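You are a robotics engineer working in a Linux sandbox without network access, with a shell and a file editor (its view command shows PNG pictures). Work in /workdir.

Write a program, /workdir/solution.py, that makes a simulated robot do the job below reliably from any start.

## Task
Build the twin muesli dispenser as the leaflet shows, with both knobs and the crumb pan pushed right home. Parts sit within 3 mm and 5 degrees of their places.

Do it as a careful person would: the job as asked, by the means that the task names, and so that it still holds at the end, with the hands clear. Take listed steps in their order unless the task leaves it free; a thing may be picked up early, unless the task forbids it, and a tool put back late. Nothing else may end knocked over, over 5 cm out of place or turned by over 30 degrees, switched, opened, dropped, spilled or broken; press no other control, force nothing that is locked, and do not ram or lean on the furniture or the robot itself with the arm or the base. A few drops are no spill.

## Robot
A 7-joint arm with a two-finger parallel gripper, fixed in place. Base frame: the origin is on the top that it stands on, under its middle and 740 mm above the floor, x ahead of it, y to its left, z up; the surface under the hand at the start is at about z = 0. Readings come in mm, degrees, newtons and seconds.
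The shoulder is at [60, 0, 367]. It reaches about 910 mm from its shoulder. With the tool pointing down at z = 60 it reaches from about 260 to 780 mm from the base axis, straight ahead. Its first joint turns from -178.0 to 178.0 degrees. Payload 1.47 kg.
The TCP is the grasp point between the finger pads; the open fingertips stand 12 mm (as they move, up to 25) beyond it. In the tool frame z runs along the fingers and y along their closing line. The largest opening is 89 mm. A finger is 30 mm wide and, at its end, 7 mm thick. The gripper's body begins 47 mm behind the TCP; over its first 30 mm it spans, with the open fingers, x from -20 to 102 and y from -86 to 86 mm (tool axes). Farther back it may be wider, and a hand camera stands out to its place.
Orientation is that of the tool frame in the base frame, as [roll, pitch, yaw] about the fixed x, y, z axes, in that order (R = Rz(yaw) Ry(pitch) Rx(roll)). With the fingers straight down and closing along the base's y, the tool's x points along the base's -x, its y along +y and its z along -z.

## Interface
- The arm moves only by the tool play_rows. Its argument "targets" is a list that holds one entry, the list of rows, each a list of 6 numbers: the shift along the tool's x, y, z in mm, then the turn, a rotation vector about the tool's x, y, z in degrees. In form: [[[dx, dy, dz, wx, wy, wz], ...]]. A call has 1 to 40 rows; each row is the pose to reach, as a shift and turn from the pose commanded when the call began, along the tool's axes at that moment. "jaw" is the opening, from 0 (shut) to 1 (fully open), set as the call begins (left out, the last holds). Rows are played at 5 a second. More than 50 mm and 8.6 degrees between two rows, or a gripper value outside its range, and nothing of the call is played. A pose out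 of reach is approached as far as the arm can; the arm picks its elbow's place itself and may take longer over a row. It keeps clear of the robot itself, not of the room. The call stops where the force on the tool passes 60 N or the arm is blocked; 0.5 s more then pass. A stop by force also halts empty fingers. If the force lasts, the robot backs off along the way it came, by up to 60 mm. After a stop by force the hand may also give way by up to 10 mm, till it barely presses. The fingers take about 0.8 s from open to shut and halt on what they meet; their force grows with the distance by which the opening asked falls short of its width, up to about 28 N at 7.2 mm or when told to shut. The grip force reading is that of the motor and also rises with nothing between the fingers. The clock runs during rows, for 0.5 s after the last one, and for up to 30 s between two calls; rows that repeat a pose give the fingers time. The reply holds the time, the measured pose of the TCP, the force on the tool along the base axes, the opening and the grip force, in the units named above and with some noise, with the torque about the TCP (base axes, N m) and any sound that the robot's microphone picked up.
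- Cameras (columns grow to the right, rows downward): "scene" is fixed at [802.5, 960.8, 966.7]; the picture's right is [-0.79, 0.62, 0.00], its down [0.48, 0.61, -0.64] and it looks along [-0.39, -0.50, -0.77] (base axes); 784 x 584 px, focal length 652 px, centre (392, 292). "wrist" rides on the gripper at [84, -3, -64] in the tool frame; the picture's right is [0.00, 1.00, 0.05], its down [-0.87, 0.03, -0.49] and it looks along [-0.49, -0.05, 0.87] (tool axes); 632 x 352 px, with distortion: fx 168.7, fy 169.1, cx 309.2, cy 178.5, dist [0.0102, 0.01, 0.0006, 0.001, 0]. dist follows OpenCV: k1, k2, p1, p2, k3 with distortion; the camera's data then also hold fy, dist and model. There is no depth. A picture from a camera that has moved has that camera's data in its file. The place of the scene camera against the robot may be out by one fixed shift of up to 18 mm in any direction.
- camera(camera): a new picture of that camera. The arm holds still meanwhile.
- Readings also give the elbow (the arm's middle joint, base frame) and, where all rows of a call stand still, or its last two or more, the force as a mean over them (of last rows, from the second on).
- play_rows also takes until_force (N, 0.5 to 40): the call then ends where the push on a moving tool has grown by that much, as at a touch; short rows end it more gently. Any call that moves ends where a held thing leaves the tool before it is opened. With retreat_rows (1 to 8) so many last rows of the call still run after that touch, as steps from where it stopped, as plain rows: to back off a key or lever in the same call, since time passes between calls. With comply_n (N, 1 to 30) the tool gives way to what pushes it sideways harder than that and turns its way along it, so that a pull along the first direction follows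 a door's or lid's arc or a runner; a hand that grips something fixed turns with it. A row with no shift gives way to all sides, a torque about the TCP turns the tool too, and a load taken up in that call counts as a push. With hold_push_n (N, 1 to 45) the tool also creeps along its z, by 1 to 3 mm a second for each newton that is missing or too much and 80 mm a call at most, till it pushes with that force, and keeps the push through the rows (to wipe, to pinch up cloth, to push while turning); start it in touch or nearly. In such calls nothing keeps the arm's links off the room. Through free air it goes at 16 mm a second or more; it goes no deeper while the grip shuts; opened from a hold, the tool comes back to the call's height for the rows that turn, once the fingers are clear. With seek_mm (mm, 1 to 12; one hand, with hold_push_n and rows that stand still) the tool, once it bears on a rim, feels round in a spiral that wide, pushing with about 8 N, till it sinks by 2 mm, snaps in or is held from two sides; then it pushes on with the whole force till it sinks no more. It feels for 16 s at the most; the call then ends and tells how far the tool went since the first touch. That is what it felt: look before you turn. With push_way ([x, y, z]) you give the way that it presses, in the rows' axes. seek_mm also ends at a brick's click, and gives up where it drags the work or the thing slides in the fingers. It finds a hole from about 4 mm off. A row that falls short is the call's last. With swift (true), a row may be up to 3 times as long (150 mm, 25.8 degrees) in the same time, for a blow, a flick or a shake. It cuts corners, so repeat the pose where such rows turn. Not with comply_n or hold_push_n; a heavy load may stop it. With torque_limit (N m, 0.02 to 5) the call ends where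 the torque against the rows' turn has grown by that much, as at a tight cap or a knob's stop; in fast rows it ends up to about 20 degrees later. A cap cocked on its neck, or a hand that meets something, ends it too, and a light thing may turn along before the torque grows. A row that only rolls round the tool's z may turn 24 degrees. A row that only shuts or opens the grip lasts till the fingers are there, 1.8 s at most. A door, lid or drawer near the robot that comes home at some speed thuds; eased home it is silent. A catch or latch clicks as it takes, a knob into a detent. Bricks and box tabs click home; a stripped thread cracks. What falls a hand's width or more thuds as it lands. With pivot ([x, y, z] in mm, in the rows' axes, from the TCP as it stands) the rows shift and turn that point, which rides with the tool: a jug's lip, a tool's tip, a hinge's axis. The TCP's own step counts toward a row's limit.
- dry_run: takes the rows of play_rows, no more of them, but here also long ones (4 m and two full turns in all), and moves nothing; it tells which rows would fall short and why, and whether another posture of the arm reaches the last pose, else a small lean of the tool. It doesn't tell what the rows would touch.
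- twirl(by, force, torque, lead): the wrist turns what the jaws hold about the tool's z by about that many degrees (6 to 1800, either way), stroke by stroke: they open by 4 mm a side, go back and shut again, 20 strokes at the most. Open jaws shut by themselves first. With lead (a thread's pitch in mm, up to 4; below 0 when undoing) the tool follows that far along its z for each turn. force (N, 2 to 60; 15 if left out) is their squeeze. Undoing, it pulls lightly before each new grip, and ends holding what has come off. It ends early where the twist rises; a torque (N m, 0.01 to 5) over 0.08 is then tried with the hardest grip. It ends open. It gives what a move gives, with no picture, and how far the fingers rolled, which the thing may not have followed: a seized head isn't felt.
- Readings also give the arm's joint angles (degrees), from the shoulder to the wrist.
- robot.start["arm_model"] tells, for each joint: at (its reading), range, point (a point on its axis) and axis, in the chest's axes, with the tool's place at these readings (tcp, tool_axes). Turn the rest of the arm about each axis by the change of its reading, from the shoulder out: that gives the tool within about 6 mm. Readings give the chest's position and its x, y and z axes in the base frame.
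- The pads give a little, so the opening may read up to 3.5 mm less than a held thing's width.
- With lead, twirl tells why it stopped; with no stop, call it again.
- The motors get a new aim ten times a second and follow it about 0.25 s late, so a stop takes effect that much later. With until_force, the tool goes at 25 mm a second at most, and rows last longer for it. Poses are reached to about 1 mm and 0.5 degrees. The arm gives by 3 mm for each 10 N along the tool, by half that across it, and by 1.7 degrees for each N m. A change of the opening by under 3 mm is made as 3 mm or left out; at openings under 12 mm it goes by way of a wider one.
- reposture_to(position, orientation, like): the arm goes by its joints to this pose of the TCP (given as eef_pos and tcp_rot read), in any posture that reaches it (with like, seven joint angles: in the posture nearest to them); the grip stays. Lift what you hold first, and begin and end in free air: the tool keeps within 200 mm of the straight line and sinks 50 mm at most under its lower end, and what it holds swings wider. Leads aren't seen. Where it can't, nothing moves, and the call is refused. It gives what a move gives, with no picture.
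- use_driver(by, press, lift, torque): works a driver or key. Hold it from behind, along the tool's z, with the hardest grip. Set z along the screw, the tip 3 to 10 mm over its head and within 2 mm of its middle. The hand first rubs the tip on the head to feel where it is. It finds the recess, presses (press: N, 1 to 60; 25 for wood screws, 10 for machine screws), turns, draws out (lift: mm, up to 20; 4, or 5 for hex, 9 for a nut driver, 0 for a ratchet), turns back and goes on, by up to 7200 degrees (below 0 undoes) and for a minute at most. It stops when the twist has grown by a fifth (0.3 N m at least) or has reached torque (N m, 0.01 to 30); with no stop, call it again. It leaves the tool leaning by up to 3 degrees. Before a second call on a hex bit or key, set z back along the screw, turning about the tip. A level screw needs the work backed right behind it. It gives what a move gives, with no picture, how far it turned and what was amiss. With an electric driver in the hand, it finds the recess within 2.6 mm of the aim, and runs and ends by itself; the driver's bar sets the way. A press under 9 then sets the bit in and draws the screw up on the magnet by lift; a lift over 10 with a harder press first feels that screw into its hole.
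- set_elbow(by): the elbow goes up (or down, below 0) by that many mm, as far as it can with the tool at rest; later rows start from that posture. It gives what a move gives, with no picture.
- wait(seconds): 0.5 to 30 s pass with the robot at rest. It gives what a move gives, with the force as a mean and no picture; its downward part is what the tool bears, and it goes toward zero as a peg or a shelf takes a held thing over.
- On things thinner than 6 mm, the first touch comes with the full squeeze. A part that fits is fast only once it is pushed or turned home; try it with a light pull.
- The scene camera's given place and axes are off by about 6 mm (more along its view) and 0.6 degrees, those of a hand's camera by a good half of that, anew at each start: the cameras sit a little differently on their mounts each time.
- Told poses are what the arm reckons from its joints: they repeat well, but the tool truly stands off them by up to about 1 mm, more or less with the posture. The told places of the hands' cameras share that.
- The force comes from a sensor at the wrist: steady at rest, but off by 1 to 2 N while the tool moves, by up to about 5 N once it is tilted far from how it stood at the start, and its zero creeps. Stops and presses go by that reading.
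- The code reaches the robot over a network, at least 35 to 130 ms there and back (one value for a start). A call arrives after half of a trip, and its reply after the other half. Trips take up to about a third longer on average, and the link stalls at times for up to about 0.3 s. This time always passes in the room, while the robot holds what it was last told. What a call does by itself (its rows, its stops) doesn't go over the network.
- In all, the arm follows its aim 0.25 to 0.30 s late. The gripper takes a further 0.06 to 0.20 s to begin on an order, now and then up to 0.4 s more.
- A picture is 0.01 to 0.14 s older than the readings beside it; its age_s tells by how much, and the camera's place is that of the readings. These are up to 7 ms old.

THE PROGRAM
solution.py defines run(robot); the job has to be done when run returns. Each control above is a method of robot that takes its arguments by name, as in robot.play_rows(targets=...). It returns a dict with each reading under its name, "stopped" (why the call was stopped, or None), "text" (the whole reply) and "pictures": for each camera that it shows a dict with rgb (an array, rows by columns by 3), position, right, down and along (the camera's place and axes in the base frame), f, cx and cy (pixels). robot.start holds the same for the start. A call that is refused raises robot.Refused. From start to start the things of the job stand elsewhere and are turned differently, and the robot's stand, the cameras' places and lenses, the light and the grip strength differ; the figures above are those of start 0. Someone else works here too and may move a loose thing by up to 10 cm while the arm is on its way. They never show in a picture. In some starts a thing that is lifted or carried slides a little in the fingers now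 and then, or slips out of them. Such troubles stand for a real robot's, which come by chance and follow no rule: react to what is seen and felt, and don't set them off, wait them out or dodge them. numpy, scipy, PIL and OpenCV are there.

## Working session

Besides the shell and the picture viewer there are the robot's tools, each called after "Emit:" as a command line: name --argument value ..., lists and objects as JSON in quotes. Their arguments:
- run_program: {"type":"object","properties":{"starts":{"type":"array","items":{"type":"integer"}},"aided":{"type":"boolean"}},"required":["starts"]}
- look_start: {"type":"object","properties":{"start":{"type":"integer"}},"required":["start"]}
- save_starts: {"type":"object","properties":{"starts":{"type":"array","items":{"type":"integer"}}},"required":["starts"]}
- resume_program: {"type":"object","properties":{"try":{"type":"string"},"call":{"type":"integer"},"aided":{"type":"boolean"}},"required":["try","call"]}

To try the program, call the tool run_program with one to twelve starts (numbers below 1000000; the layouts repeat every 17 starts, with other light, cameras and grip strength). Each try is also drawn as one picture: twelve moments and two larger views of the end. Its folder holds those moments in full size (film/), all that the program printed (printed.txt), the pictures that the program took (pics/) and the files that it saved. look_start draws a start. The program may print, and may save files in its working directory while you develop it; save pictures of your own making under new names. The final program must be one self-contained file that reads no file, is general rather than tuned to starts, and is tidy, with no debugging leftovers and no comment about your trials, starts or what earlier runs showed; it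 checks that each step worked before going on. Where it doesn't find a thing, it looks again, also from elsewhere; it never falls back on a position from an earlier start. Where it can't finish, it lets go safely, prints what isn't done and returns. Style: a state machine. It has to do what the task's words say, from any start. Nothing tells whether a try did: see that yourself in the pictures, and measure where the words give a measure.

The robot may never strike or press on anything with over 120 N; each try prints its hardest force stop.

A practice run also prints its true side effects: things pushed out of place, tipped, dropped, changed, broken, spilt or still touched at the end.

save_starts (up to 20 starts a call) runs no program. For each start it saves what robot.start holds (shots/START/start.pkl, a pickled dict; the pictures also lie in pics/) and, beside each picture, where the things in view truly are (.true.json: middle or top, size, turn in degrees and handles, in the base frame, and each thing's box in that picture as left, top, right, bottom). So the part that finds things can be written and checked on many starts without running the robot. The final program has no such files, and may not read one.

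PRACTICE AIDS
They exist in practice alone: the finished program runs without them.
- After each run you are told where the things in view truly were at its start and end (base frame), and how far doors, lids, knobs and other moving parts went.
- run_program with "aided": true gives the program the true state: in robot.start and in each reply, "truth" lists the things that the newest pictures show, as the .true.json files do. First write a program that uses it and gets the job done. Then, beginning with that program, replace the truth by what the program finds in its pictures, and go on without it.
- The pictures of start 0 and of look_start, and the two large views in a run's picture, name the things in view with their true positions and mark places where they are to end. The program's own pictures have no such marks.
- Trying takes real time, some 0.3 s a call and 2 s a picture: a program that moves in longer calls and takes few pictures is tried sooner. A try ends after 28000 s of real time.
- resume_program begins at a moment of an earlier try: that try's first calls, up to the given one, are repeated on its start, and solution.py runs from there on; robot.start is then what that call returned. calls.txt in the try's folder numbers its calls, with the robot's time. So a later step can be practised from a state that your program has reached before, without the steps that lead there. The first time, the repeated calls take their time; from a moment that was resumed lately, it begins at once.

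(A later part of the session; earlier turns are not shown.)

```bash
cd /workdir && cat src/25_robot.py src/30_vision.py
```

```text
# --------------------------------------------------------------------------
# The robot's own shape and kinematics
# --------------------------------------------------------------------------

WIDEST = 88.8


def fingertip(gap):
    """How far the fingertips stand beyond the TCP at this opening."""
    return np.sqrt(55**2 - (gap / 2 - 8.95) ** 2) - 30.04


def finger_solids(gap):
    tip, half, solids = fingertip(gap), gap / 2, []
    for side in (-1, 1):
        for half_x, start, end, inner, outer in ((16, 41, 0, 0.9, 6.9), (8, 48, 8, 6.9, 13.9)):
            plate = loft(*[oblong(half_x, (start - end) / 2, side * (half + y), 4) for y in (inner, outer)])
            solids.append(plate[:, [0, 2, 1]] + (0, 0, tip - (start + end) / 2))
    return solids


@functools.lru_cache(maxsize=None)
def hand_body(gap, lens=None):
    """The gripper, with room to spare except on the fingers; with `lens`, its camera too."""
    tip, half, solids = fingertip(gap), gap / 2, finger_solids(gap)
    out, back = np.interp(gap, (0, 44, 89), (54, 75, 88)), np.interp(gap, (0, 44, 89), (-41, -52, -72))
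    links = [(13, -76), (half + 3, tip - 42), (half + 17, tip - 39), (half + 35, tip - 57),
             (out, back + 7), (out, back - 12), (44, -100)]
    solids += [np.array([(x, side * y, z) for y, z in links for x in (-16.5, 16.5)]) for side in (-1, 1)]
    solids += [loft(oblong(28, 42, -46), oblong(39, 54, -95), oblong(39, 54, -155)),
               loft(circle(44, -155, 8), oblong(20, 56, -160), oblong(20, 56, -185), circle(46, -290, 8))]
    if lens:
        solids += [box(-12, 31, -18, 18, -42, 8) + lens,
                   loft(box(-5, 15, -10, 10, -42, -20) + lens, box(30, 42, -10, 10, -135, -110))]
    return Body(solids)


@functools.lru_cache(maxsize=None)
def hand_skin(gap, lens):
    return hand_body(gap, lens).skin(18)


def rod(a, b, radius):
    ball = unit(np.array([p for p in itertools.product((-1.0, 0, 1), repeat=3) if any(p)])) * radius
    return loft(ball + a, ball + b)


PEDESTAL = Thing("pedestal", SAME, body=Body(
    [box(-140, 147, -134, 213, 65, 101), loft(circle(34, 100, 8), circle(34, 900, 8)) + (-100, 170, 0)]))


class Chain:
    """The arm's kinematics.  Its methods take any number of postures at once."""

    def __init__(self, start):
        model, chest = start["arm_model"], placed(start["chest position"], start["chest axes"])
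        self.zero, self.tool = np.array(model["at"]), chest @ placed(model["tcp"], model["tool_axes"])
        self.low, self.high = np.transpose(model["range"]) + [[5], [-5]]
        self.points = carry(chest, model["point"])
        self.axes = unit(np.array(model["axis"]) @ chest[:3, :3].T)
        self.crossers = np.array([np.cross(np.eye(3), axis) for axis in self.axes])
        self.shoulder = self.points[0]

    def place(self, joints):
        """The tool's pose, and a point on each joint's axis with that axis."""
        angles = np.radians(joints - self.zero)[..., None, None]
        links = np.tile(np.eye(4), joints.shape + (1, 1))
        links[..., :3, :3] += (np.sin(angles) * self.crossers
                               + (1 - np.cos(angles)) * (self.crossers @ self.crossers))
        links[..., :3, 3] = self.points - (links[..., :3, :3] @ self.points[..., None])[..., 0]
        for k in range(1, 7):
            links[..., k, :, :] = links[..., k - 1, :, :] @ links[..., k, :, :]
        points = (links[..., :3, :3] @ self.points[..., None])[..., 0] + links[..., :3, 3]
        return links[..., 6, :, :] @ self.tool, points, (links[..., :3, :3] @ self.axes[..., None])[..., 0]

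    def solve(self, pose, joints, rounds=25):
        """The postures next to `joints` that reach the pose, and which of them do."""
        for _ in range(rounds):
            tool, points, axes = self.place(joints)
            twist = Rotation.from_matrix(pose[:3, :3] @ tool[..., :3, :3].swapaxes(-1, -2)).as_rotvec()
            error = np.concatenate([(pose[:3, 3] - tool[..., :3, 3]) / 300, twist], -1)
            reached = length(error) < 2e-3
            if reached.all():
                break
            slopes = np.concatenate([np.cross(axes, tool[..., None, :3, 3] - points) / 300, axes], -1)
            step = slopes @ np.linalg.solve(slopes.swapaxes(-1, -2) @ slopes + 1e-3 * np.eye(6),
                                            error[..., None])
            step = np.degrees(step[..., 0])
            joints = joints + step / np.maximum(1, np.abs(step).max(-1, keepdims=True) / 25)
            joints[..., 6] = wrap(joints[..., 6])
            joints[..., :6] = np.clip(joints[..., :6], self.low[:6], self.high[:6])
        return joints, reached & (joints[..., 6] > self.low[6]) & (joints[..., 6] < self.high[6])

    def postures(self, pose):
        """The postures that reach a pose, the easiest first."""
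        wrist = carry(pose, (0, 0, -247)) - self.shoulder
        if length(wrist) > 725:
            return []
        bearing = self.bearing(carry(pose, (0, 0, -120)))
        roll = wrap(bearing + 90 - np.degrees(np.arctan2(-pose[1, 1], -pose[0, 1])))
        seeds = [(bearing + swivel, 25, -swivel, 135, flip, bend, wrap(roll - flip)) for swivel in (0, -50, 50)
                 for flip, bend in ((0, 40), (-90, 10), (90, 10), (-160, -15), (160, -15))]
        joints, reached = self.solve(pose, np.array(seeds, float))
        return sorted(joints[reached], key=self.strain)

    def follow(self, poses, joints):
        """The postures along a path, as far as the arm can follow it smoothly."""
        postures = []
        for pose in poses:
            after, reached = self.solve(pose, joints, 8)
            if not reached or np.abs(after - joints).max() > 20:
                break
            joints = after
            postures.append(joints)
        return postures

    def strain(self, joints):
        """How awkward a posture is: twisted, or close to the end of a joint."""
        room = np.minimum(joints - self.low, self.high - joints) - (0, 0, 0, 25 * (joints[3] < 90), 0, 0, 0)
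        return (np.abs(joints) @ (0, 0, 0.12, 0, 0.06, 0, 0.01) + 15 * (abs(joints[4]) > 100)
                + 0.7 * np.maximum(0, 15 - room).sum())

    def bearing(self, point):
        return np.degrees(np.arctan2(*(point - self.shoulder)[1::-1]))

    def around(self, bearing, radius, height):
        """A level frame at this place, its x pointing away from the shoulder."""
        return shift(*self.shoulder[:2]) @ turn(z=bearing) @ shift(radius, 0, height)

    def limbs(self, joints):
        """The upper arm, the elbow, the forearm and the wrist, each as (one end, the other, radius)."""
        tool, points, axes = self.place(joints)
        shoulder, _, upper, elbow, wrist = np.moveaxis(points, -2, 0)[:5]
        forearm = wrist - 330 * axes[..., 4, :]
        return [(shoulder, upper, 60), (elbow, forearm, 70), (forearm, wrist, 62),
                (wrist, tool[..., :3, 3] - 247 * tool[..., :3, 2], 62)]
# --------------------------------------------------------------------------
# Pictures and edge fitting
# --------------------------------------------------------------------------

# Colours, by the logs of red over green and of blue over green.
HUES = {
    "red": lambda red, blue: ramp(red, 0.4, 0.7) * ramp(red + 2 * blue, -0.1, 0.3),
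    "blue": lambda red, blue: ramp(blue - red, 0.45, 0.8) * ramp(blue, 0.05, 0.2),
    "green": lambda red, blue: ramp(-red, 0.05, 0.25) * ramp(-blue, 0.1, 0.35),
    "orange": lambda red, blue: ramp(red, 0.25, 0.6) * ramp(-blue, 0.2, 0.5),
    "wood": lambda red, blue: ramp(red, -0.02, 0.08) * ramp(-blue, 0.1, 0.25),
}


def sample(image, pixels):
    """Bilinear values of an image at an array of pixels of any shape."""
    flat = pixels.reshape(-1, 2).astype(np.float32)
    padded = np.vstack([flat, np.zeros((-len(flat) % 1024 or 1024, 2), np.float32)])
    values = cv2.remap(image, padded.reshape(-1, 1024, 2), None, cv2.INTER_LINEAR,
                       borderMode=cv2.BORDER_REPLICATE)
    return values.reshape(len(padded), -1)[:len(flat)].reshape(pixels.shape[:-1] + image.shape[2:])


def ramp(values, start, end):
    return np.clip((values - start) / (end - start), 0, 1)


class View:
    """One picture.  `mounts` holds the corrections to the cameras' told places."""

    SLANTS = 12

    def __init__(self, picture, camera, mounts, robot_parts):
        self.camera, self.mounts, self.robot_parts = camera, mounts, robot_parts
        self.told = placed(picture["position"], [picture["right"], picture["down"], picture["along"]])
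        self.focal = picture["f"]
        self.lens = np.array([(self.focal, 0, picture["cx"]),
                              (0, picture.get("fy", self.focal), picture["cy"]), (0, 0, 1)], float)
        self.extent = picture["rgb"].shape[1::-1]
        maps = cv2.initUndistortRectifyMap(self.lens, np.array(picture.get("dist", [0] * 5), float),
                                           None, self.lens, self.extent, cv2.CV_32FC1)
        self.rgb = cv2.remap(np.ascontiguousarray(picture["rgb"], np.uint8), *maps, cv2.INTER_CUBIC,
                             borderMode=cv2.BORDER_REPLICATE)
        self.tone = cv2.GaussianBlur(np.sqrt((self.rgb + np.float32(10)) * 255), (0, 0), 0.55)
        self.hues = {}

    @property
    def eye(self):
        return (self.told @ self.mounts[self.camera])[:3, 3]

    @property
    def matrix(self):
        return self.lens @ inverse(self.told @ self.mounts[self.camera])[:3]

    def project(self, points):
        """The points' pixels, and which of them lie in the picture."""
        rays = carry(self.matrix, points)
        pixels = rays[..., :2] / np.maximum(rays[..., 2:], 1.0)
        inside = ((pixels > 5) & (pixels + 6 < self.extent)).all(-1) & (rays[..., 2] > 15)
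        return pixels, inside & (length(pixels - self.lens[:2, 2]) < 1.5 * self.focal)

    def sees(self, points, things):
        """Which points are in the picture and hidden neither by the robot nor by the things."""
        seen = self.project(points)[1]
        for blocker in [*things, *self.robot_parts]:
            if seen.any() and not (blocker.shape and blocker.shape.clear):
                seen[seen] = ~blocker.hides(points[seen], self.eye)
        return seen

    def detail(self, points):
        """Pixels per mm at these points."""
        return self.focal / length(points - self.eye)

    def edge_points(self, thing, others=()):
        """Indices, pixels and pixel normals of the thing's edge points that are in sight."""
        outline = thing.shape.outline
        index = np.flatnonzero(outline.showing(thing.local(self.eye)))
        points = thing.world(outline.points[index])
        pixels = self.project(points)[0]
        along = self.project(thing.world(outline.points[index] + outline.ways[index]))[0] - pixels
        seen = length(along) > 0.3 * self.detail(points)
        seen &= self.sees(points, [thing, *(other for other in others if other is not thing)])
        return index[seen], pixels[seen], unit(along[seen]) @ [[0, 1], [-1, 0]]

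    def hue(self, name):
        """How well each pixel has this colour, from 0 to 1."""
        if name not in self.hues:
            logs = 2 * np.log(self.tone)
            chroma = logs[..., ::2] - logs[..., 1:2]
            red, blue = np.moveaxis(chroma - np.median(chroma[::8, ::8], (0, 1)), -1, 0)
            self.hues[name] = HUES[name](red, blue).astype(np.float32)
        return self.hues[name]

    def lines(self):
        """For each slant, how clearly an edge runs that way through each pixel (0 to 255)."""
        x, y = np.meshgrid(*[np.arange(-4.0, 5)] * 2)
        slopes = []
        for angle in np.arange(self.SLANTS) * np.pi / self.SLANTS:
            along, across = x * np.cos(angle) + y * np.sin(angle), y * np.cos(angle) - x * np.sin(angle)
            kernel = across * np.exp(-along**2 / 8 - across**2 / 0.9)
            slope = cv2.filter2D(self.tone, -1, kernel / np.sum(kernel * across))
            slopes.append(np.sqrt(cv2.transform(slope * slope, np.ones((1, 3)))))
        steepest = np.max(slopes, 0)
        noise = np.clip(3 * np.percentile(steepest[::4, ::4], 35), 1.5, 4)
        return np.array([
            255 * slope**2 / (slope**2 + noise**2) * (slope > 0.88 * steepest)
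            * (slope > 0.75 * cv2.dilate(slope, np.ones((3, 3), np.uint8))) for slope in slopes], np.uint8)

    def near_lines(self):
        """The same, widened by some pixels and less what mere clutter would give."""
        wide = [cv2.GaussianBlur(cv2.dilate(lines, np.ones((3, 3), np.uint8)), (0, 0), 1.3)
                for lines in self.lines]
        return np.array([(lines - 0.6 * cv2.blur(lines, (21, 21))) / 2 for lines in wide], np.int8)

    def cells(self, columns, rows, right, down):
        """The flat indices into `lines` for edges that run (right, down) at these pixels."""
        slants = cv2.phase(right, down).reshape(right.shape) * np.float32(self.SLANTS / np.pi) + 0.5
        width, height = self.extent
        index = slants.astype(np.int32) % self.SLANTS * height + np.clip(rows + 0.5, 0, height - 1).astype(np.int32)
        return index * width + np.clip(columns + 0.5, 0, width - 1).astype(np.int32)

    def without(self, things):
        """A copy in which the edges of these things count for little."""
        known = np.zeros(self.lines.shape, np.uint8)
        for thing in things:
            index, _, normals = self.edge_points(thing, things)
            if len(index):
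                outline, share = thing.shape.outline, np.linspace(-0.5, 0.5, 15)[:, None, None]
                points = outline.points[index] + share * outline.ways[index] * outline.spans[index, None]
                columns, rows = np.moveaxis(self.project(thing.world(points))[0], -1, 0)
                known.put(self.cells(columns, rows, -normals[:, 1], normals[:, 0].copy()), 1)
        known |= np.roll(known, 1, 0) | np.roll(known, -1, 0)
        known = np.array([cv2.dilate(layer, np.ones((3, 3), np.uint8)) for layer in known], bool)
        rest = copy.copy(self)
        rest.lines = np.where(known, np.minimum(self.lines, 70), self.lines)
        rest.near_lines = np.where(known, np.minimum(self.near_lines, 15), self.near_lines)
        return rest

    def nearest_edges(self, pixels, normals, reach):
        """Per pixel: how far along its normal the likeliest edge is, and how clear (0 to 1)."""
        across = np.arange(-np.ceil(reach) - 1.5, np.ceil(reach) + 1.6, 0.5)
        tangents = normals @ [[0, 1], [-1, 0]]
        grid = (pixels[:, None, None] + across[:, None, None] * normals[:, None, None]
                + np.arange(-3, 3.1, 1.5)[:, None] * tangents[:, None, None])
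        profile = sample(self.tone, grid).mean(2)
        slope = length(profile[:, 2:] - profile[:, :-2])
        before, here, after = slope[:, :-2], slope[:, 1:-1], slope[:, 2:]
        offsets = across[2:-2] + 0.25 * (after - before) / np.maximum(2 * here - before - after, 1e-3)
        floor = np.maximum(3.0, 0.3 * cv2.dilate(slope, np.ones((1, 13), np.uint8))[:, 1:-1])
        clear = np.where((here >= before) & (here > after), here**2 / (here**2 + floor**2), 0)
        best = np.argmax(clear * np.exp(-(offsets / reach) ** 2), 1)
        rows = np.arange(len(pixels))
        return np.clip(offsets[rows, best], -2 * reach, 2 * reach), clear[rows, best]


def fit_edges(pairs, others, apply, spreads, reaches):
    """Draws the edges of (thing, view) pairs onto those in the pictures.

    `apply(values)` sets the unknowns, `spreads` says how far each may be off,
    and `reaches` lists the search width in pixels for each round.
    """
    steps = np.diag(np.array(spreads, float))[np.flatnonzero(spreads)]
    amounts = np.zeros(len(steps))
    for reach in reaches:
        apply(amounts @ steps)
        matches, errors, weights = [], [], []
        for thing, view in pairs:
            index, pixels, normals = view.edge_points(thing, others)
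            if len(index):
                offsets, clear = view.nearest_edges(pixels, normals, reach)
                matches.append((thing, view, index, pixels, normals))
                errors.append(offsets)
                weights.append(clear**2)
        if not matches:
            break
        errors, weights, columns = np.concatenate(errors), np.concatenate(weights), []
        weights /= max(1, weights.sum() / 40 / len(matches))  # points on one edge err alike
        for step in steps:
            apply(amounts @ steps + step * 1e-3)
            columns.append(np.concatenate([
                np.sum((view.project(thing.world(thing.shape.outline.points[index]))[0] - pixels)
                       * normals, 1) for thing, view, index, pixels, normals in matches]) * 1e3)
        slopes, change = np.column_stack(columns), np.zeros(len(steps))
        for _ in range(4):
            robust = weights / (1 + ((errors - slopes @ change) / (0.4 * reach)) ** 2) ** 2
            change = np.linalg.solve(slopes.T * robust @ slopes + np.eye(len(steps)),
                                     slopes.T * robust @ errors - amounts)
        amounts = amounts + change
    apply(amounts @ steps)
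```

```bash
cd /workdir && cat src/35_find.py src/37_world.py
```

```text
# --------------------------------------------------------------------------
# Finding things
# --------------------------------------------------------------------------

def nudge(values):
    return shift(*values[:3]) @ turn(*values[3:6])


def thinned(items, count):
    return items[np.linspace(0, len(items) - 1, min(count, len(items))).astype(int)]


def grid(frame, half_x, half_y, step):
    """Points that cover a rectangle around the origin of a frame."""
    x, y = np.meshgrid(np.arange(-half_x, half_x + 1, step), np.arange(-half_y, half_y + 1, step))
    return carry(frame, np.column_stack([x.ravel(), y.ravel(), np.zeros(x.size)]))


def best_views(thing, views, others, count):
    """The views that show the thing best."""
    points = thing.world(thinned(thing.shape.skin, 30))
    others = [other for other in others if other is not thing]
    worth = [view.sees(points, others).mean() ** 2 * view.detail(thing.middle) for view in views]
    return [views[k] for k in np.argsort(worth)[::-1][:count] if worth[k] > 0.05]


def refit(thing, views, others, spreads, reaches, axes=SAME):
    """Fits a thing's pose.  `spreads` are along and about `axes`, then for its size."""
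    pose, size, pivot = thing.pose, thing.size, shift(*thing.middle - axes[:3, 3]) @ axes

    def apply(values):
        thing.pose = pivot @ nudge(values) @ inverse(pivot) @ pose
        thing.size = size + values[6:].sum()

    fit_edges([(thing, view) for view in views], others, apply, spreads, reaches)


def match(thing, views, others, by_colour=True):
    """How well the pictures bear a thing out, from 0 to 1."""
    edges, hues = [np.zeros(10)], [np.zeros(2)]
    for view in views:
        _, pixels, normals = view.edge_points(thing, others)
        if len(pixels):
            edges.append(view.lines.take(view.cells(*pixels.T, -normals[:, 1], normals[:, 0].copy())) / 255)
        if thing.shape.hue:
            points = thing.world(thinned(thing.shape.skin, 80) * 0.85 + 0.15 * thing.body.middle)
            points = points[view.sees(points, [other for other in others if other is not thing])]
            hues.append(sample(view.hue(thing.shape.hue), view.project(points)[0]))
    colour = ramp(np.concatenate(hues).mean(), 0, 0.45) if thing.shape.hue and by_colour else 1
    return np.concatenate(edges).mean() * colour


def rough_match(thing, turns, spots, view):
    """A quick measure of fit in one view, for the thing in each turn at each spot."""
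    outline, matrix = thing.shape.outline, view.matrix
    eyes = ((view.eye - spots - turns[:, None, :3, 3]) @ turns[:, :3, :3]).reshape(-1, 3) / thing.size
    cameras = np.repeat((matrix @ turns)[:, None], len(spots), 1).astype(np.float32)
    cameras[..., 3] += spots @ matrix[:, :3].T
    cameras = cameras.reshape(-1, 3, 4)
    aspects, scores = np.rint(unit(eyes) * 2.4) @ (49, 7, 1), np.zeros(len(eyes))
    for aspect in np.unique(aspects):
        alike = np.flatnonzero(aspects == aspect)
        eye = eyes[alike].mean(0)
        index = np.flatnonzero(outline.showing(eye))
        if not thing.shape.clear:
            index = index[~thing.body.hides(outline.points[index], eye)]
        index = thinned(index, 56)
        points = np.vstack([outline.points[index].T * thing.size, np.ones(len(index))]).astype(np.float32)
        ways = outline.ways[index].T.astype(np.float32)
        for batch in np.array_split(alike, len(alike) // 1000 + 1):
            rows = cameras[batch].swapaxes(0, 1)
            (u, v, depth), (du, dv, deeper) = rows @ points, rows[..., :3] @ ways
            u, v = u / depth, v / depth
            scores[batch] = view.near_lines.take(view.cells(u, v, du - u * deeper, dv - v * deeper)).mean(1)
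    return scores.reshape(len(turns), len(spots)) / 127


def guesses(thing, turns, spots, views, others, count):
    """The likeliest poses of a thing among these turns and spots, as things."""
    turns = np.array(turns)
    middles = spots + thing.at(turns[0]).middle
    worth = np.array([view.sees(middles, others) * view.detail(middles) for view in views])
    used = (worth > 0) & (worth >= np.sort(worth, 0)[-3:][0])
    colour = np.ones(len(spots))
    if thing.shape.hue:
        colour = sum(use * sample(cv2.blur(view.hue(thing.shape.hue), (9, 9)), view.project(middles)[0])
                     for view, use in zip(views, used)) / np.maximum(used.sum(0), 1)
        used &= colour > 0.12
    scores = np.zeros((len(turns), len(spots)))
    for view, use in zip(views, used):
        scores[:, use] += rough_match(thing, turns, spots[use], view)
    scores *= ramp(colour, -0.3, 0.4) / (used.sum(0) + 0.5)
    found = []
    while len(found) < count and scores.max(initial=0) > 0.05:
        way, spot = np.unravel_index(scores.argmax(), scores.shape)
        found.append(thing.at(shift(*spots[spot]) @ turns[way]))
        scores[np.ix_([apart(other, turns[way])[1] < 25 for other in turns],
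                      length(spots - spots[spot]) < 8 + thing.body.radius / 5)] = 0
    return found


def resting_turns(thing, rest, step):
    """The thing lying in one way, turned about the upright in steps of so many degrees."""
    rest = thing.at(SAME).frame(rest)
    repeats = any(apart(HALF_TURN @ rest, rest @ twin)[1] < 1 for twin in thing.shape.twins)
    span = 180 if repeats else 360
    count = round(span / step)
    return [turn(z=span * k / count) @ rest for k in range(count)]


def nearest_twin(thing, pose):
    """Of the poses in which the thing looks as it does, the one that is turned most like this one."""
    return min((thing.pose @ twin for twin in thing.shape.twins), key=lambda twin: apart(twin, pose)[1])


def mismatch(thing, pose):
    """Distance and angle by which the thing is off a pose."""
    return length(thing.middle - thing.at(pose).middle), apart(nearest_twin(thing, pose), pose)[1]


def overlap(thing, other):
    """How deep one thing reaches into the other's bounds."""
    if length(thing.middle - other.middle) > thing.body.radius * thing.size + other.body.radius * other.size:
        return 0
    planes = other.body.wrapping
    points = other.local(thing.world(thinned(thing.shape.skin, 300)))
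    return -(points @ planes[:, :3].T + planes[:, 3]).max(1).min()
class World:
    """What is known about the table and everything on it."""

    STOCK = {"leaflet": 1, "pan": 1, "chute": 2, "wheel": 2, "lid": 2, "rest": 2, "holder": 2,
             "knob": 2, "muesli tag": 1, "granola tag": 1, "hopper": 2}
    SURE, LIKELY = 0.36, 0.27

    def __init__(self, mounts):
        self.mounts, self.stand, self.things = mounts, None, []
        self.seated = {}  # the fitted parts, by the labels of their steps
        self.footprints = []  # points that are known to be on the table

    @property
    def table(self):
        return self.stand.pose[2, 3]

    def named(self, *names):
        return [thing for thing in self.things if thing.name in names]

    def others(self, thing):
        return [other for other in self.things if other is not thing]

    def loose(self, name):
        return [thing for thing in self.named(name) if thing not in self.seated.values()]

    def seat(self, step):
        """Where a step's part belongs, going by the part that takes it."""
        for host in STEPS:
            if host.label == step.into and host.label in self.seated:
                return self.seated[host.label].frame(inverse(host.seat) @ step.seat)
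        return self.stand.frame(step.seat)

    def goals(self, step):
        """The poses in which the hand may leave a step's part."""
        return [self.seat(step) @ shift(y=-step.short) @ twin for twin in SHAPES[step.part].twins]

    def legs(self, step):
        """The legs of a step in the base frame; without a step, those for setting a part aside."""
        return np.array(step.legs if step else [(0, 0, 20)]) @ self.stand.pose[:3, :3].T * self.stand.size

    def free_spots(self, part):
        """Places where the part would be well on the table."""
        spots = grid(self.stand.pose, 600, 300, 20)
        sides = ConvexHull(np.vstack(self.footprints)[:, :2]).equations
        return spots[(spots[:, :2] @ sides[:, :2].T + sides[:, 2]).max(1) < -0.7 * part.body.radius]

    def missing(self):
        return [name for name, count in self.STOCK.items() if len(self.named(name)) < count]

    def find_stand(self, views, near):
        turns, spots = [turn(z=angle) for angle in range(0, 360, 3)], grid(shift(*near), 250, 250, 7)
        stands = [guess for size in (0.94, 0.98, 1.02, 1.06)
                  for guess in guesses(Thing("stand", SAME, size), turns, spots, views, [], 2)]
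        for stand in stands:
            refit(stand, views, [], (8, 8, 6, 0, 0, 3, 0.03), (5, 4, 3, 2, 1.5))
        stands = [stand for stand in stands if match(stand, views, []) > self.LIKELY]
        if stands:
            self.stand = max(stands, key=lambda stand: match(stand, views, []))
            self.things = [self.stand]
        return bool(stands)

    def calibrate_wrist(self, views):
        """Fits the stand and the wrist camera's mount to views taken with the hand wide open."""
        fingers, pairs, scores = Shape(finger_solids(round(WIDEST)), 4), [], 0
        offsets = np.vstack([grid(shift(z=z), 8, 8, 1) for z in range(-16, 17)])
        for view in views:
            hand = Thing("fingers", view.robot_parts[0].pose, body=fingers.body)
            hand.shape = fingers
            pairs.append((hand, view))
            scores += rough_match(hand, hand.pose[None], -offsets @ view.told[:3, :3].T, view)
        mount = self.mounts["wrist"] @ shift(*offsets[scores.argmax()])
        stand, pose, size = self.stand, self.stand.pose, self.stand.size

        def apply(values):
            self.mounts["wrist"] = mount @ nudge(values)
            stand.pose, stand.size = pose @ nudge(values[6:]), size + values[12]

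        apply(np.zeros(13))
        refit(stand, views, [], (8, 8, 8, 0, 0, 2, 0.03), (6, 5, 4, 3))
        pose, size = stand.pose, stand.size
        fit_edges(pairs + [(stand, view) for view in views], self.things, apply,
                  (2, 2, 3, 0.4, 0.4, 0.4, 5, 5, 5, 0, 0, 2, 0.03), (3, 3, 2.5, 2, 2, 1.5, 1.2))

    def calibrate_scene(self, views):
        """Fits the scene camera's mount to the things that the wrist camera has placed."""
        def score(mount):
            self.mounts["scene"] = mount
            return sum(rough_match(thing, thing.pose[None], np.zeros((1, 3)), views[-1]).sum()
                       for thing in self.things)

        start = max((shift(*spot) for spot in grid(SAME, 42, 42, 6)), key=score)

        def apply(values):
            self.mounts["scene"] = start @ nudge(values)

        fit_edges(list(itertools.product(self.things, views)), self.things, apply,
                  (15, 15, 20, 0.8, 0.8, 0.8), (6, 5, 4, 3, 2, 2, 1.5))

    def spots(self, name, upright):
        """Where such a thing may stand: on the table, or on a board."""
        spots, size = [grid(self.stand.pose @ shift(y=30), 600, 320, 5)], self.stand.size
        if name == "hopper" and upright:
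            spots += [[holder.world((0, 0, 9))] for holder in self.named("holder")]
        if name.endswith(("tag", "knob")):
            spots += [grid(rest.pose @ shift(z=6 * size), 72, 56, 4) for rest in self.named("rest")]
        return np.vstack(spots)

    def find(self, name, views):
        """Adds as many of the missing things of this kind as the views show."""
        shape, wanted, found = SHAPES[name], self.STOCK[name] - len(self.named(name)), []
        model = Thing(name, SAME, self.stand.size)
        for rest in shape.rests:
            spots = self.spots(name, rest is shape.rests[0])
            for guess in guesses(model, resting_turns(model, rest, 480 / (shape.body.radius + 10)), spots, views, self.things, 4 + 3 * wanted):
                best = best_views(guess, views, self.things, 4)
                refit(guess, best, self.things, (5, 5, 1, 0, 0, 5), (3, 2.5, 2, 1.5))
                if not any(self.clash(guess, other) for other in self.things):
                    found.append((match(guess, best, self.things), guess))
            chosen = []
            for score, guess in sorted(found, key=lambda entry: -entry[0]):
                if not any(self.clash(guess, other) for _, other in chosen):
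                    chosen.append((score, guess))
            if sum(score > self.SURE for score, _ in chosen) >= wanted:
                break
        self.log = chosen  # DEV
        self.things += [guess for score, guess in chosen[:wanted] if score > self.LIKELY]

    @staticmethod
    def clash(thing, other):
        """Whether two things cannot both be where they seem to be."""
        if (thing.shape.hue == "wood") != (other.shape.hue == "wood"):
            return False
        return (length(thing.middle - other.middle) < 20
                or max(overlap(thing, other), overlap(other, thing)) > 5)

    def find_leaflet(self, views):
        turns = [turn(z=heading(self.stand.pose) + angle) for angle in np.arange(-6, 7, 1.5)]
        spots = grid(self.stand.pose @ shift(y=250), 600, 200, 7)
        boards = [guess for size in (0.92, 0.95, 0.98, 1.01, 1.04, 1.07)
                  for guess in guesses(Thing("leaflet", SAME, size), turns, spots, views, [], 1)]
        for board in boards:
            refit(board, views, self.things, (8, 8, 0, 0, 0, 2, 0.03), (5, 4, 3, 2, 1.5))
        scores = [match(board, views, self.things) for board in boards]
        self.log = sorted(zip(scores, boards), key=lambda e: -e[0])  # DEV
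        if max(scores, default=0) > self.LIKELY:
            self.things.append(boards[np.argmax(scores)])

    def follow(self, thing, view):
        """Finds a loose thing anew, at its place or where it was moved to.  Tells how well it shows."""
        others = self.others(thing)
        fresh, pivot = [view.without(others)], shift(*thing.middle[:2])
        thing.views = best_views(thing, thing.views, others, 3) + [view]
        refit(thing, thing.views, others, (3, 3, 0, 0, 0, 3), (4, 3, 2, 1.5))
        score = match(thing, [view], others, by_colour=False)
        turns = [turn(z=angle) @ inverse(pivot) @ thing.pose
                 for angle in np.arange(0, 360, 480 / (thing.body.radius + 10))]
        best, bar = thing, max(score + 0.1, self.LIKELY)
        for guess in guesses(thing, turns, grid(pivot, 112, 112, 4), fresh, others, 5):
            refit(guess, fresh, others, (4, 4, 0, 0, 0, 4), (5, 4, 3, 2, 1.5))
            if (max(mismatch(guess, thing.pose)) > 8 and match(guess, fresh, others) > bar
                    and not any(self.clash(guess, other) for other in others)):
                best, guess.views = guess, [view]
                score = bar = match(guess, fresh, others)
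        thing.pose, thing.views = best.pose, best.views
        return score

    def follow_held(self, part, view):
        """Finds out whether the part has slid or swung between the pads.  Tells how well it shows."""
        tool, others = view.robot_parts[0].pose, self.others(part)
        pads = tool @ shift(z=15) @ turn(y=np.degrees(np.arctan2(-tool[2, 0], -tool[2, 2])))
        turns = [pads @ turn(y=angle) @ inverse(pads) @ part.pose for angle in range(-30, 31, 3)]
        spots = np.arange(-12, 20)[:, None] * pads[:3, 2]
        spreads, found = (0.1, 0.05, 2, 0.1, 1.5, 3 if part.name == "lid" else 0.1), []
        for k, guess in enumerate([part.at(part.pose), *guesses(part, turns, spots, [view], [], 2)]):
            refit(guess, [view], others, spreads, (5, 4, 3, 2, 1.5), pads)
            found.append((match(guess, [view], others, by_colour=False) - 0.06 * (k > 0), guess))
        score, best = max(found, key=lambda entry: entry[0])
        self.seen = best.pose  # DEV
        if score > self.LIKELY and max(mismatch(best, part.pose)) > 1.3:
            part.pose = best.pose
        return score

    def follow_stand(self, views):
        """Finds the stand anew, with all that is fitted to it: it slides easily."""
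        built = [self.stand, *self.seated.values()]
        poses = [thing.pose for thing in built]

        def apply(values):
            for thing, pose in zip(built, poses):
                thing.pose = poses[0] @ nudge(values) @ inverse(poses[0]) @ pose

        fit_edges([(self.stand, view) for view in views], self.things, apply, (3, 3, 0, 0, 0, 1.5), (7, 5, 3, 2, 1.5))
        return match(self.stand, views, self.things)

    def follow_seated(self, part, views):
        refit(part, views, self.things, (2, 2, 2, 2, 2, 2), (5, 4, 3, 2, 1.5))
        return match(part, views, self.things, by_colour=False)
```

```bash
cd /workdir && cat src/40_arm.py src/50_plan.py
```

```text
# --------------------------------------------------------------------------
# Moving the arm
# --------------------------------------------------------------------------

class Stuck(Exception):
    """A move that cannot be made, or was cut short."""


def pose_of(reply):
    pose = shift(*reply["eef_pos"])
    pose[:3, :3] = Rotation.from_euler("xyz", reply["tcp_rot"], degrees=True).as_matrix()
    return pose


class Arm:
    """The robot's controls.  `pose` is where the tool is, `aim` where it was told to be."""

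    def __init__(self, robot):
        self.robot = robot
        self.take(robot.start, pose_of(robot.start))
        self.chain = Chain(robot.start)
        lens = carry(inverse(self.pose), robot.start["pictures"]["wrist"]["position"])
        self.lens = tuple(lens.round())
        self.mounts = {"wrist": np.eye(4), "scene": np.eye(4)}

    def take(self, reply, aim):
        """Keeps a call's readings, and raises Stuck if it did not get to its aim."""
        self.pose, self.joints = pose_of(reply), np.array(reply["joint angles"], float)
        self.gap, self.force = reply["finger_gap"], np.array(reply["force"], float)
        self.aim = aim
        if reply["stopped"] or max(apart(aim, self.pose)) > 8:
            self.aim = self.pose
            raise Stuck(reply["stopped"] or "the arm fell short")

    def rows(self, poses):
        steps = [inverse(self.aim) @ pose for pose in poses]
        return [[step[:3, 3].tolist() + turn_vector(step).tolist() for step in steps]]

    def trace(self, poses, **options):
        """Goes through the poses, one a row."""
        poses = poses + poses[-1:]
        for first in range(0, len(poses), 40):
            batch = poses[first:first + 40]
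            self.take(self.robot.play_rows(targets=self.rows(batch), **options), batch[-1])

    def move(self, target, step=30.0, **options):
        """Goes straight to the target, `step` mm a row."""
        self.trace(between(self.aim, target, step), **options)

    def move_by(self, offset, step=30.0, **options):
        self.move(shift(*offset) @ self.aim, step, **options)

    def settle(self, target):
        """Goes the last bit to the target, making up for the play in the joints."""
        for _ in range(3):
            if max(apart(target, self.pose)) > 0.35:
                self.move(target @ inverse(self.pose) @ self.aim, 6)

    def swing(self, joints, pose=None):
        """Goes by the joints to a posture, in legs that are short enough to be foreseen."""
        pose = self.chain.place(joints)[0] if pose is None else pose
        stops, last = [(joints, pose)], self.joints
        while stops:
            joints, pose = stops[-1]
            stride = np.abs((joints - last) / (55, 55, 55, 55, 60, 60, 130)).max()
            if stride < 1:
                angles = Rotation.from_matrix(pose[:3, :3]).as_euler("xyz", degrees=True)
                try:
                    self.take(self.robot.reposture_to(position=pose[:3, 3].tolist(),
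                                                      orientation=angles.tolist(), like=joints.tolist()), pose)
                    last = stops.pop()[0]
                    continue
                except self.robot.Refused:
                    if stride < 0.15:
                        self.move(pose)
                        last = stops.pop()[0]
                        continue
            halfway = (joints + last) / 2
            stops.append((halfway, self.chain.place(halfway)[0]))

    def open_to(self, gap):
        """Sets the opening and waits for the fingers."""
        self.trace([self.aim] * 5, jaw=float(np.clip(gap / WIDEST, 0, 1)))

    def look(self, camera):
        """A new picture, with the parts of the robot that may be in its way."""
        parts = [Thing("hand", self.pose, body=hand_body(round(self.gap))), PEDESTAL]
        limbs = [rod(self.chain.shoulder * (1, 1, 0.4), self.chain.shoulder, 65)]
        if camera == "scene":
            parts[0].body = hand_body(round(self.gap), self.lens)
            limbs += [rod(*limb) for limb in self.chain.limbs(self.joints)]
        parts.append(Thing("arm", SAME, body=Body(limbs)))
        return View(self.robot.camera(camera=camera)["pictures"][camera], camera, self.mounts, parts)
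# --------------------------------------------------------------------------
# Planning grasps and paths
# --------------------------------------------------------------------------

UP = np.array([0.0, 0.0, 1.0])
OVER_ALL = 180  # above this height, the hand passes over any loose thing
STAND_OFF = 55  # from here the hand takes its last look at a part

# How the hand comes to a part and leaves it.  `back` leads the empty hand away,
# `legs` the loaded one; `empty` and `loaded` are the (pose, joints) at their free ends.
Visit = namedtuple("Visit", "cost contact opening back legs empty loaded")
Plan = namedtuple("Plan", "cost part goal width take hold pick put")


def cost_of(plan):
    return plan.cost if plan else 1000.0


def lean(pose):
    """The tool's angle from straight down."""
    return np.degrees(np.arccos(np.clip(-pose[2, 2], -1, 1)))


def hand_room(body, poses, points):
    """The least distance, up to 10 mm, between the points and the hand at these poses."""
    room = 10.0
    for pose in poses:
        local = carry(inverse(pose), points)
        local = local[((local > body.corners.min(0) - room) & (local < body.corners.max(0) + room)).all(1)]
        near = sum(((local > solid.min(0) - room) & (local < solid.max(0) + room)).all(1)
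                   for solid in body.solids)
        room = body.distance(local[near > 0]).min(initial=room)
        if room < 0:
            break
    return room


def to_segment(points, a, b):
    share = np.clip(np.sum((points - a) * (b - a), -1) / length(b - a) ** 2, 0, 1)
    return length(points - a - share[..., None] * (b - a))


class Planner:
    """Plans among a fixed set of obstacles."""

    PEDESTAL_SKIN = PEDESTAL.body.skin(10)

    def __init__(self, arm, things, table):
        self.chain, self.lens, self.things, self.table = arm.chain, arm.lens, things, table
        self.points = np.vstack([self.PEDESTAL_SKIN] + [thing.world(thing.shape.skin) for thing in things])
        self.tree = cKDTree(self.points, balanced_tree=False)

    def hand_room(self, poses, gap):
        body = hand_body(round(gap), self.lens)
        lowest = min(carry(pose, body.corners)[:, 2].min() for pose in poses)
        near = self.points[length(self.points - poses[0][:3, 3]) < 380]
        return min(lowest - self.table + 1.5, hand_room(body, poses, near))

    def room(self, points, limit):
        """The least distance, up to the limit, from the points to any obstacle."""
        points = points.reshape(-1, 3)
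        return min(limit, self.tree.query(points, distance_upper_bound=limit)[0].min(),
                   points[:, 2].min() - self.table)

    def arm_room(self, joints, riders):
        """The room around the limbs in these postures, and between them and what rides on the tool."""
        limbs, shoulder = self.chain.limbs(joints), self.chain.shoulder
        rooms = [self.room(np.linspace(a, b, 7), radius + 40) - radius for a, b, radius in limbs]
        riders = self.riding(joints, thinned(riders, 200))
        rooms.append(to_segment(riders, shoulder * (1, 1, 0), shoulder).min() - 55)
        rooms.append(to_segment(riders, shoulder, limbs[0][1][:, None]).min() - 45)
        return min(rooms)

    def riding(self, joints, points):
        tools = self.chain.place(joints)[0]
        return points @ tools[:, :3, :3].swapaxes(1, 2) + tools[:, None, :3, 3]

    def route(self, start, end, gap, load):
        """Postures that lead safely from one to the other; `load` are points that ride on the tool."""
        riders = np.vstack([hand_skin(round(gap), self.lens), load])

        def room(joints):
            points = self.riding(joints, riders)
            return min(self.room(points, 40), self.arm_room(joints, riders),
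                       30 + points[..., 2].min() - lowest)

        lowest = min(self.table + OVER_ALL, self.riding(np.array([start, end]), riders)[..., 2].min() - 10)
        at_ends = room(np.array([start, end]))
        best, enough = (min(4, at_ends - 3), None), min(28, at_ends - 3)
        for stops in self.detours(start, end):
            stops = [start, *stops, end]
            least = min(room(np.linspace(a, b, int(np.abs(b - a) @ (4, 4, 2, 3, 1, 2, 1) / 11) + 2))
                        for a, b in zip(stops, stops[1:]))
            if least > best[0]:
                best = least, stops[1:]
                if least >= enough:
                    break
        return best[1]

    def detours(self, start, end):
        """Ever higher stops between two postures."""
        yield []
        for height in (260, 340, 420, 500, 580):
            stops = []
            for joints in (start, end):
                pose = self.chain.place(joints)[0]
                radius = np.clip(length((pose[:3, 3] - self.chain.shoulder)[:2]), 320, 600)
                pose[:3, 3] = self.chain.around(self.chain.bearing(pose[:3, 3]), radius,
                                                max(height, pose[2, 3]))[:3, 3]
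                raised, reached = self.chain.solve(pose, joints)
                if reached:
                    stops.append(raised)
                    yield [raised]
            yield stops
        for arch in ((-5, 0, 115, 0, 70), (-5, 0, 95, 0, 90), (5, 0, 65, 0, 110)):
            stops = [np.array([joints[0], *arch, joints[6]]) for joints in (start, end)]
            yield from ([stops[0]], [stops[1]], stops)

    def posture(self, contact, paths, gap):
        """The best posture at `contact` that can follow all the paths: its cost, and where each ends."""
        best, riders = (np.inf, None), hand_skin(round(gap), self.lens)
        for joints in self.chain.postures(contact):
            cost, ends, passed = self.chain.strain(joints), [], [joints]
            for path, least in paths:
                postures = self.chain.follow(path, joints) if cost < best[0] else []
                if len(postures) < least:
                    break
                cost += 3 * (len(path) - len(postures))
                ends.append((path[len(postures) - 1], postures[-1]))
                passed += postures
            else:
                room = self.arm_room(np.array(passed), riders)
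                cost += 0.06 * max(0, 30 - room) ** 2
                if room > 5 and cost < best[0]:
                    best = cost, ends
        return best

    @staticmethod
    def way_out(contact, legs, rise):
        """Poses that lead from a contact along some legs and then up, and how many of them are a must."""
        path = [contact]
        for leg in legs:
            path += between(path[-1], shift(*leg) @ path[-1], 14)
        return path[1:] + between(path[-1], shift(z=rise) @ path[-1], 28), len(path)

    def lift(self, part):
        """The legs along which a part comes clear: straight up, or else out from under something."""
        skin = part.world(thinned(part.shape.skin, 300))
        near = [thing for thing in [PEDESTAL, *self.things]
                if length((thing.middle - part.middle)[:2]) < thing.body.radius + part.body.radius + 100]
        options = [np.array([30 * UP])] + [np.array([rise * UP, turn(z=heading(part.pose) + angle)[:3, 0] * reach])
                                           for reach in (25, 60, 120) for rise in (12, 0.5) for angle in range(0, 360, 45)]
        for legs in options:
            points = np.vstack([skin + pose[:3, 3] for pose in self.way_out(SAME, [*legs, 150 * UP], 1)[0]])
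            if all(thing.body.distance(thing.local(points)).min() > -2.5 for thing in near):
                return legs
        return options[0]

    def visit(self, part, grasp, width, legs):
        """How to take or leave the part where it is.  With it, the hand moves along the legs."""
        contact = part.pose @ grasp
        if not self.chain.postures(contact):
            return None
        loaded = self.way_out(contact, legs, max(45, OVER_ALL + self.table - part.foot - legs[:, 2].sum()))
        room = self.hand_room([contact] + loaded[0], width)
        if room < 1.5:
            return None
        options, skin = [], part.world(part.shape.skin)
        for (spare, cost), back in itertools.product(((20, 0), (13, 3), (7, 10), (30, 5)), (-contact[:3, 2], UP)):
            opening, back = min(width + spare, WIDEST), back * STAND_OFF
            empty = self.way_out(contact, [back], max(30, OVER_ALL + 20 + self.table - contact[2, 3] - back[2]))
            poses = [contact] + empty[0]
            if hand_room(hand_body(round(opening), self.lens), poses[:5], skin) > 2.5:
                least = min(room, self.hand_room(poses, opening))
                if least > 1.5:
                    options.append((cost + max(0, 7 - least) ** 2, opening, back, empty))
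                if least >= min(room, 7):
                    break
        for cost, opening, back, empty in sorted(options, key=lambda option: option[0]):
            strain, ends = self.posture(contact, (empty, loaded), opening)
            if ends:
                return Visit(cost + strain, contact, opening, back, legs, *ends)
        return None

    @staticmethod
    def grasps(part, skews):
        """Each way to grip the part as it lies: (cost, width, tool pose to take it, to hold it).

        The poses are in the part's frame.  They differ where the pads come at it
        askew, so that it turns square to them as it is lifted.
        """
        found = {}
        for grip, twin, angle, flip, skew in itertools.product(
                part.shape.grips, part.shape.twins, range(-180, 180, 15), (SAME, HALF_TURN), skews):
            frame, width = part.at(twin).frame(grip.frame) @ turn(y=angle) @ flip, grip.width * part.size
            if lean(part.pose @ frame) < 65:
                for rank, bite in enumerate(grip.bites):
                    depth = shift(z=bite * part.size - fingertip(width))
                    take = frame @ turn(x=skew) @ depth
                    found[tuple(take.round(2).flat)] = grip.cost + 8 * rank + 2 * abs(skew), width, take, frame @ depth
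        return found.values()

    def transfer(self, part, goals, legs, shunned, skews=(0,)):
        """The best plan that takes the part to one of the goals, avoiding the shunned tool poses."""
        def unease(pose):
            repeats = sum(max(apart(pose, other)) < 5 for other in shunned)
            return (lean(pose) / 11) ** 2 + 15 * max(0, -pose[2, 0]) + 40 * repeats

        def visit(pose, grasp, width, way):
            key = tuple((pose @ grasp).round(2).flat)
            if key not in visits:
                visits[key] = self.visit(part.at(pose), grasp, width, way)
            return visits[key]

        options, visits, best, lift = [], {}, None, self.lift(part)
        for cost, width, take, hold in self.grasps(part, skews):
            cost += unease(part.pose @ take)
            for goal in goals:
                if lean(goal @ hold) < 80:
                    blind = 30 * max(0, -(goal @ hold)[:2, 0] @ unit(legs[0])[:2])
                    options.append((cost + unease(goal @ hold) + blind, goal, width, take, hold))
        for cost, goal, width, take, hold in sorted(options, key=lambda option: option[0]):
            if cost + 3 >= cost_of(best):
                break
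            pick = visit(part.pose, take, width, lift)
            put = cost + cost_of(pick) < cost_of(best) and visit(goal, hold, width, legs)
            if cost + cost_of(pick) + cost_of(put) < cost_of(best):
                best = Plan(cost + pick.cost + put.cost, part, goal, width, take, hold, pick, put)
        return best

    def push(self, point, stroke):
        """How the shut fingertips can come to a point and push it on by a level stroke."""
        way, options = unit(stroke), []
        for side, tilt, roll in itertools.product((0, -20, 20, -40, 40), (10, 20, 30, 45, 60), (0, 90, 180, 270)):
            tool = turn(z=np.degrees(np.arctan2(way[1], way[0])) + side) @ turn(y=-tilt) @ DOWN @ turn(z=roll)
            corners = carry(tool, np.vstack(finger_solids(0)))
            foremost = corners[corners @ way > (corners @ way).max() - 0.1].mean(0)
            if foremost @ tool[:3, 2] > fingertip(0) - 5:
                options.append((abs(side) + tilt / 2, shift(*point - foremost) @ tool))
        best = None
        for cost, contact in sorted(options, key=lambda option: option[0]):
            ahead = between(contact, shift(*stroke) @ contact, 14)
            empty = self.way_out(contact, [-15 * way], max(60, OVER_ALL + 20 + self.table - contact[2, 3]))
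            room = self.hand_room(ahead + [contact] + empty[0], 0) if cost < cost_of(best) else 0
            if room > 3:
                strain, ends = self.posture(contact, (empty, (ahead, len(ahead))), 0)
                cost += strain + max(0, 9 - room) ** 2
                if cost < cost_of(best):
                    best = Visit(cost, contact, 0, -15 * way, [stroke], *ends)
        return best

    def lookouts(self, point, count, joints):
        """(Pose, joints) for close looks at a point from different sides."""
        options, chosen = [], []
        for side, distance, roll in itertools.product(range(0, 360, 30), (170, 250), (0, 90, -90, 180)):
            sight = shift(*point) @ turn(z=side) @ turn(y=33) @ shift(z=distance) @ DOWN
            pose = sight @ turn(z=roll) @ turn(y=18) @ shift(*np.negative(self.lens))
            if (self.room(carry(pose, hand_skin(round(WIDEST), self.lens)), 40) > 35
                    and not any(thing.hides(point[None] + 25 * UP, sight[:3, 3]) for thing in self.things)):
                cost, ends = self.posture(pose, [([pose], 1)], WIDEST)
                if ends:
                    options.append((cost + distance / 4, side, ends[0]))
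        while options and len(chosen) < count:
            _, side, end = min(options, key=lambda option: (
                option[0] + np.abs(option[2][1] - joints).max() / 15
                + sum(max(0, 100 - abs(wrap(option[1] - other))) for other, _ in chosen)))
            chosen.append((side, end))
            joints = end[1]
        return [end for _, end in chosen]


class Strategy:
    """Decides which part is moved next, and where to."""

    EASY = 45

    def __init__(self, arm, world):
        self.arm, self.world = arm, world
        self.shunned = []  # tool poses at which something went wrong
        self.cleared = []  # poses of parts that will stay within reach

    def planner(self, without=None, things=None):
        things = [thing for thing in things or self.world.things if thing is not without]
        return Planner(self.arm, things, self.world.table)

    def fitting(self, part, step, planner):
        return planner.transfer(part, self.world.goals(step), self.world.legs(step), self.shunned)

    def at_its_turn(self, part, step):
        """A planner for the time when all else up to this kind of part is fitted."""
        last = max(k for k, other in enumerate(STEPS) if other.part == part.name)
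        fitted = [Thing(other.part, self.world.seat(other), part.size)
                  for other in STEPS[:last + 1] if other is not step]
        gone = {thing.name for thing in fitted} - {part.name}
        return self.planner(part, fitted + [thing for thing in self.world.things if thing.name not in gone])

    def parking(self, part, step):
        """A plan that sets the part down where it can be gripped well for its step."""
        now, later, best = self.planner(part), self.at_its_turn(part, step), None
        spots = self.world.free_spots(part)
        room = np.minimum(cKDTree(now.points[:, :2]).query(spots[:, :2])[0] - part.body.radius, 90)
        worth = room - np.abs(length((spots - self.arm.chain.shoulder)[:, :2]) - 430) / 4
        worth[room < 10] = -np.inf
        lying = max(part.shape.rests, key=lambda rest: max(
            rest[2, :3] @ (part.pose @ twin)[2, :3] for twin in part.shape.twins))
        for _ in range(4):
            if cost_of(best) < 500 or worth.max(initial=-np.inf) == -np.inf:
                break
            spot = spots[worth.argmax()]
            worth[length(spots - spot) < 90] = -np.inf
            goals = []
            for rest in part.shape.rests[:1] + [lying] * (lying is not part.shape.rests[0]):
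                for pose in resting_turns(part, rest, 45):
                    parked = part.at(shift(*spot) @ pose)
                    if cost_of(self.fitting(parked, step, later)) < 1.5 * self.EASY:
                        goals += [parked.pose @ twin for twin in part.shape.twins]
            best = now.transfer(part, goals, self.world.legs(None), self.shunned, (0, -15, 15))
        return best

    def next_move(self, steps):
        """The next plan with its step; without one if it only moves a part to a better place."""
        for step in steps if "crumb pan" in self.world.seated else []:
            for part in self.world.loose(step.part) if step.part in ("hopper", "lid") else []:
                if step.part != steps[0].part and not any(max(apart(part.pose, pose)) < 12 for pose in self.cleared):
                    self.cleared.append(part.pose)
                    if cost_of(self.fitting(part, step, self.at_its_turn(part, step))) > 1.5 * self.EASY:
                        plan = self.parking(part, step)
                        if plan:
                            return plan, None

        due, parts = [step for step in steps if step.part == steps[0].part], self.world.loose(steps[0].part)
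        plans = [[self.fitting(part, step, planner) for step in due]
                 for part, planner in zip(parts, map(self.planner, parts))]
        pairings = [[(plans[k][j], due[j]) for k, j in zip(order, range(len(due)))]
                    for order in itertools.permutations(range(len(parts)))]
        pairing = min(pairings, key=lambda pairs: sum(cost_of(plan) for plan, _ in pairs))
        plan, step = min(pairing, key=lambda pair: cost_of(pair[0]))
        if plan:
            return plan, step

        # Nothing fits as it lies: move such a part, or else a neighbour that is in the way.
        movable = [(part, step) for step in steps for part in self.world.loose(step.part)
                   if any(length(part.middle - other.middle) < 200 for other in parts)]
        for part, step in dict(movable).items():
            plan = self.parking(part, step)
            if plan:
                break
        return plan, None
```

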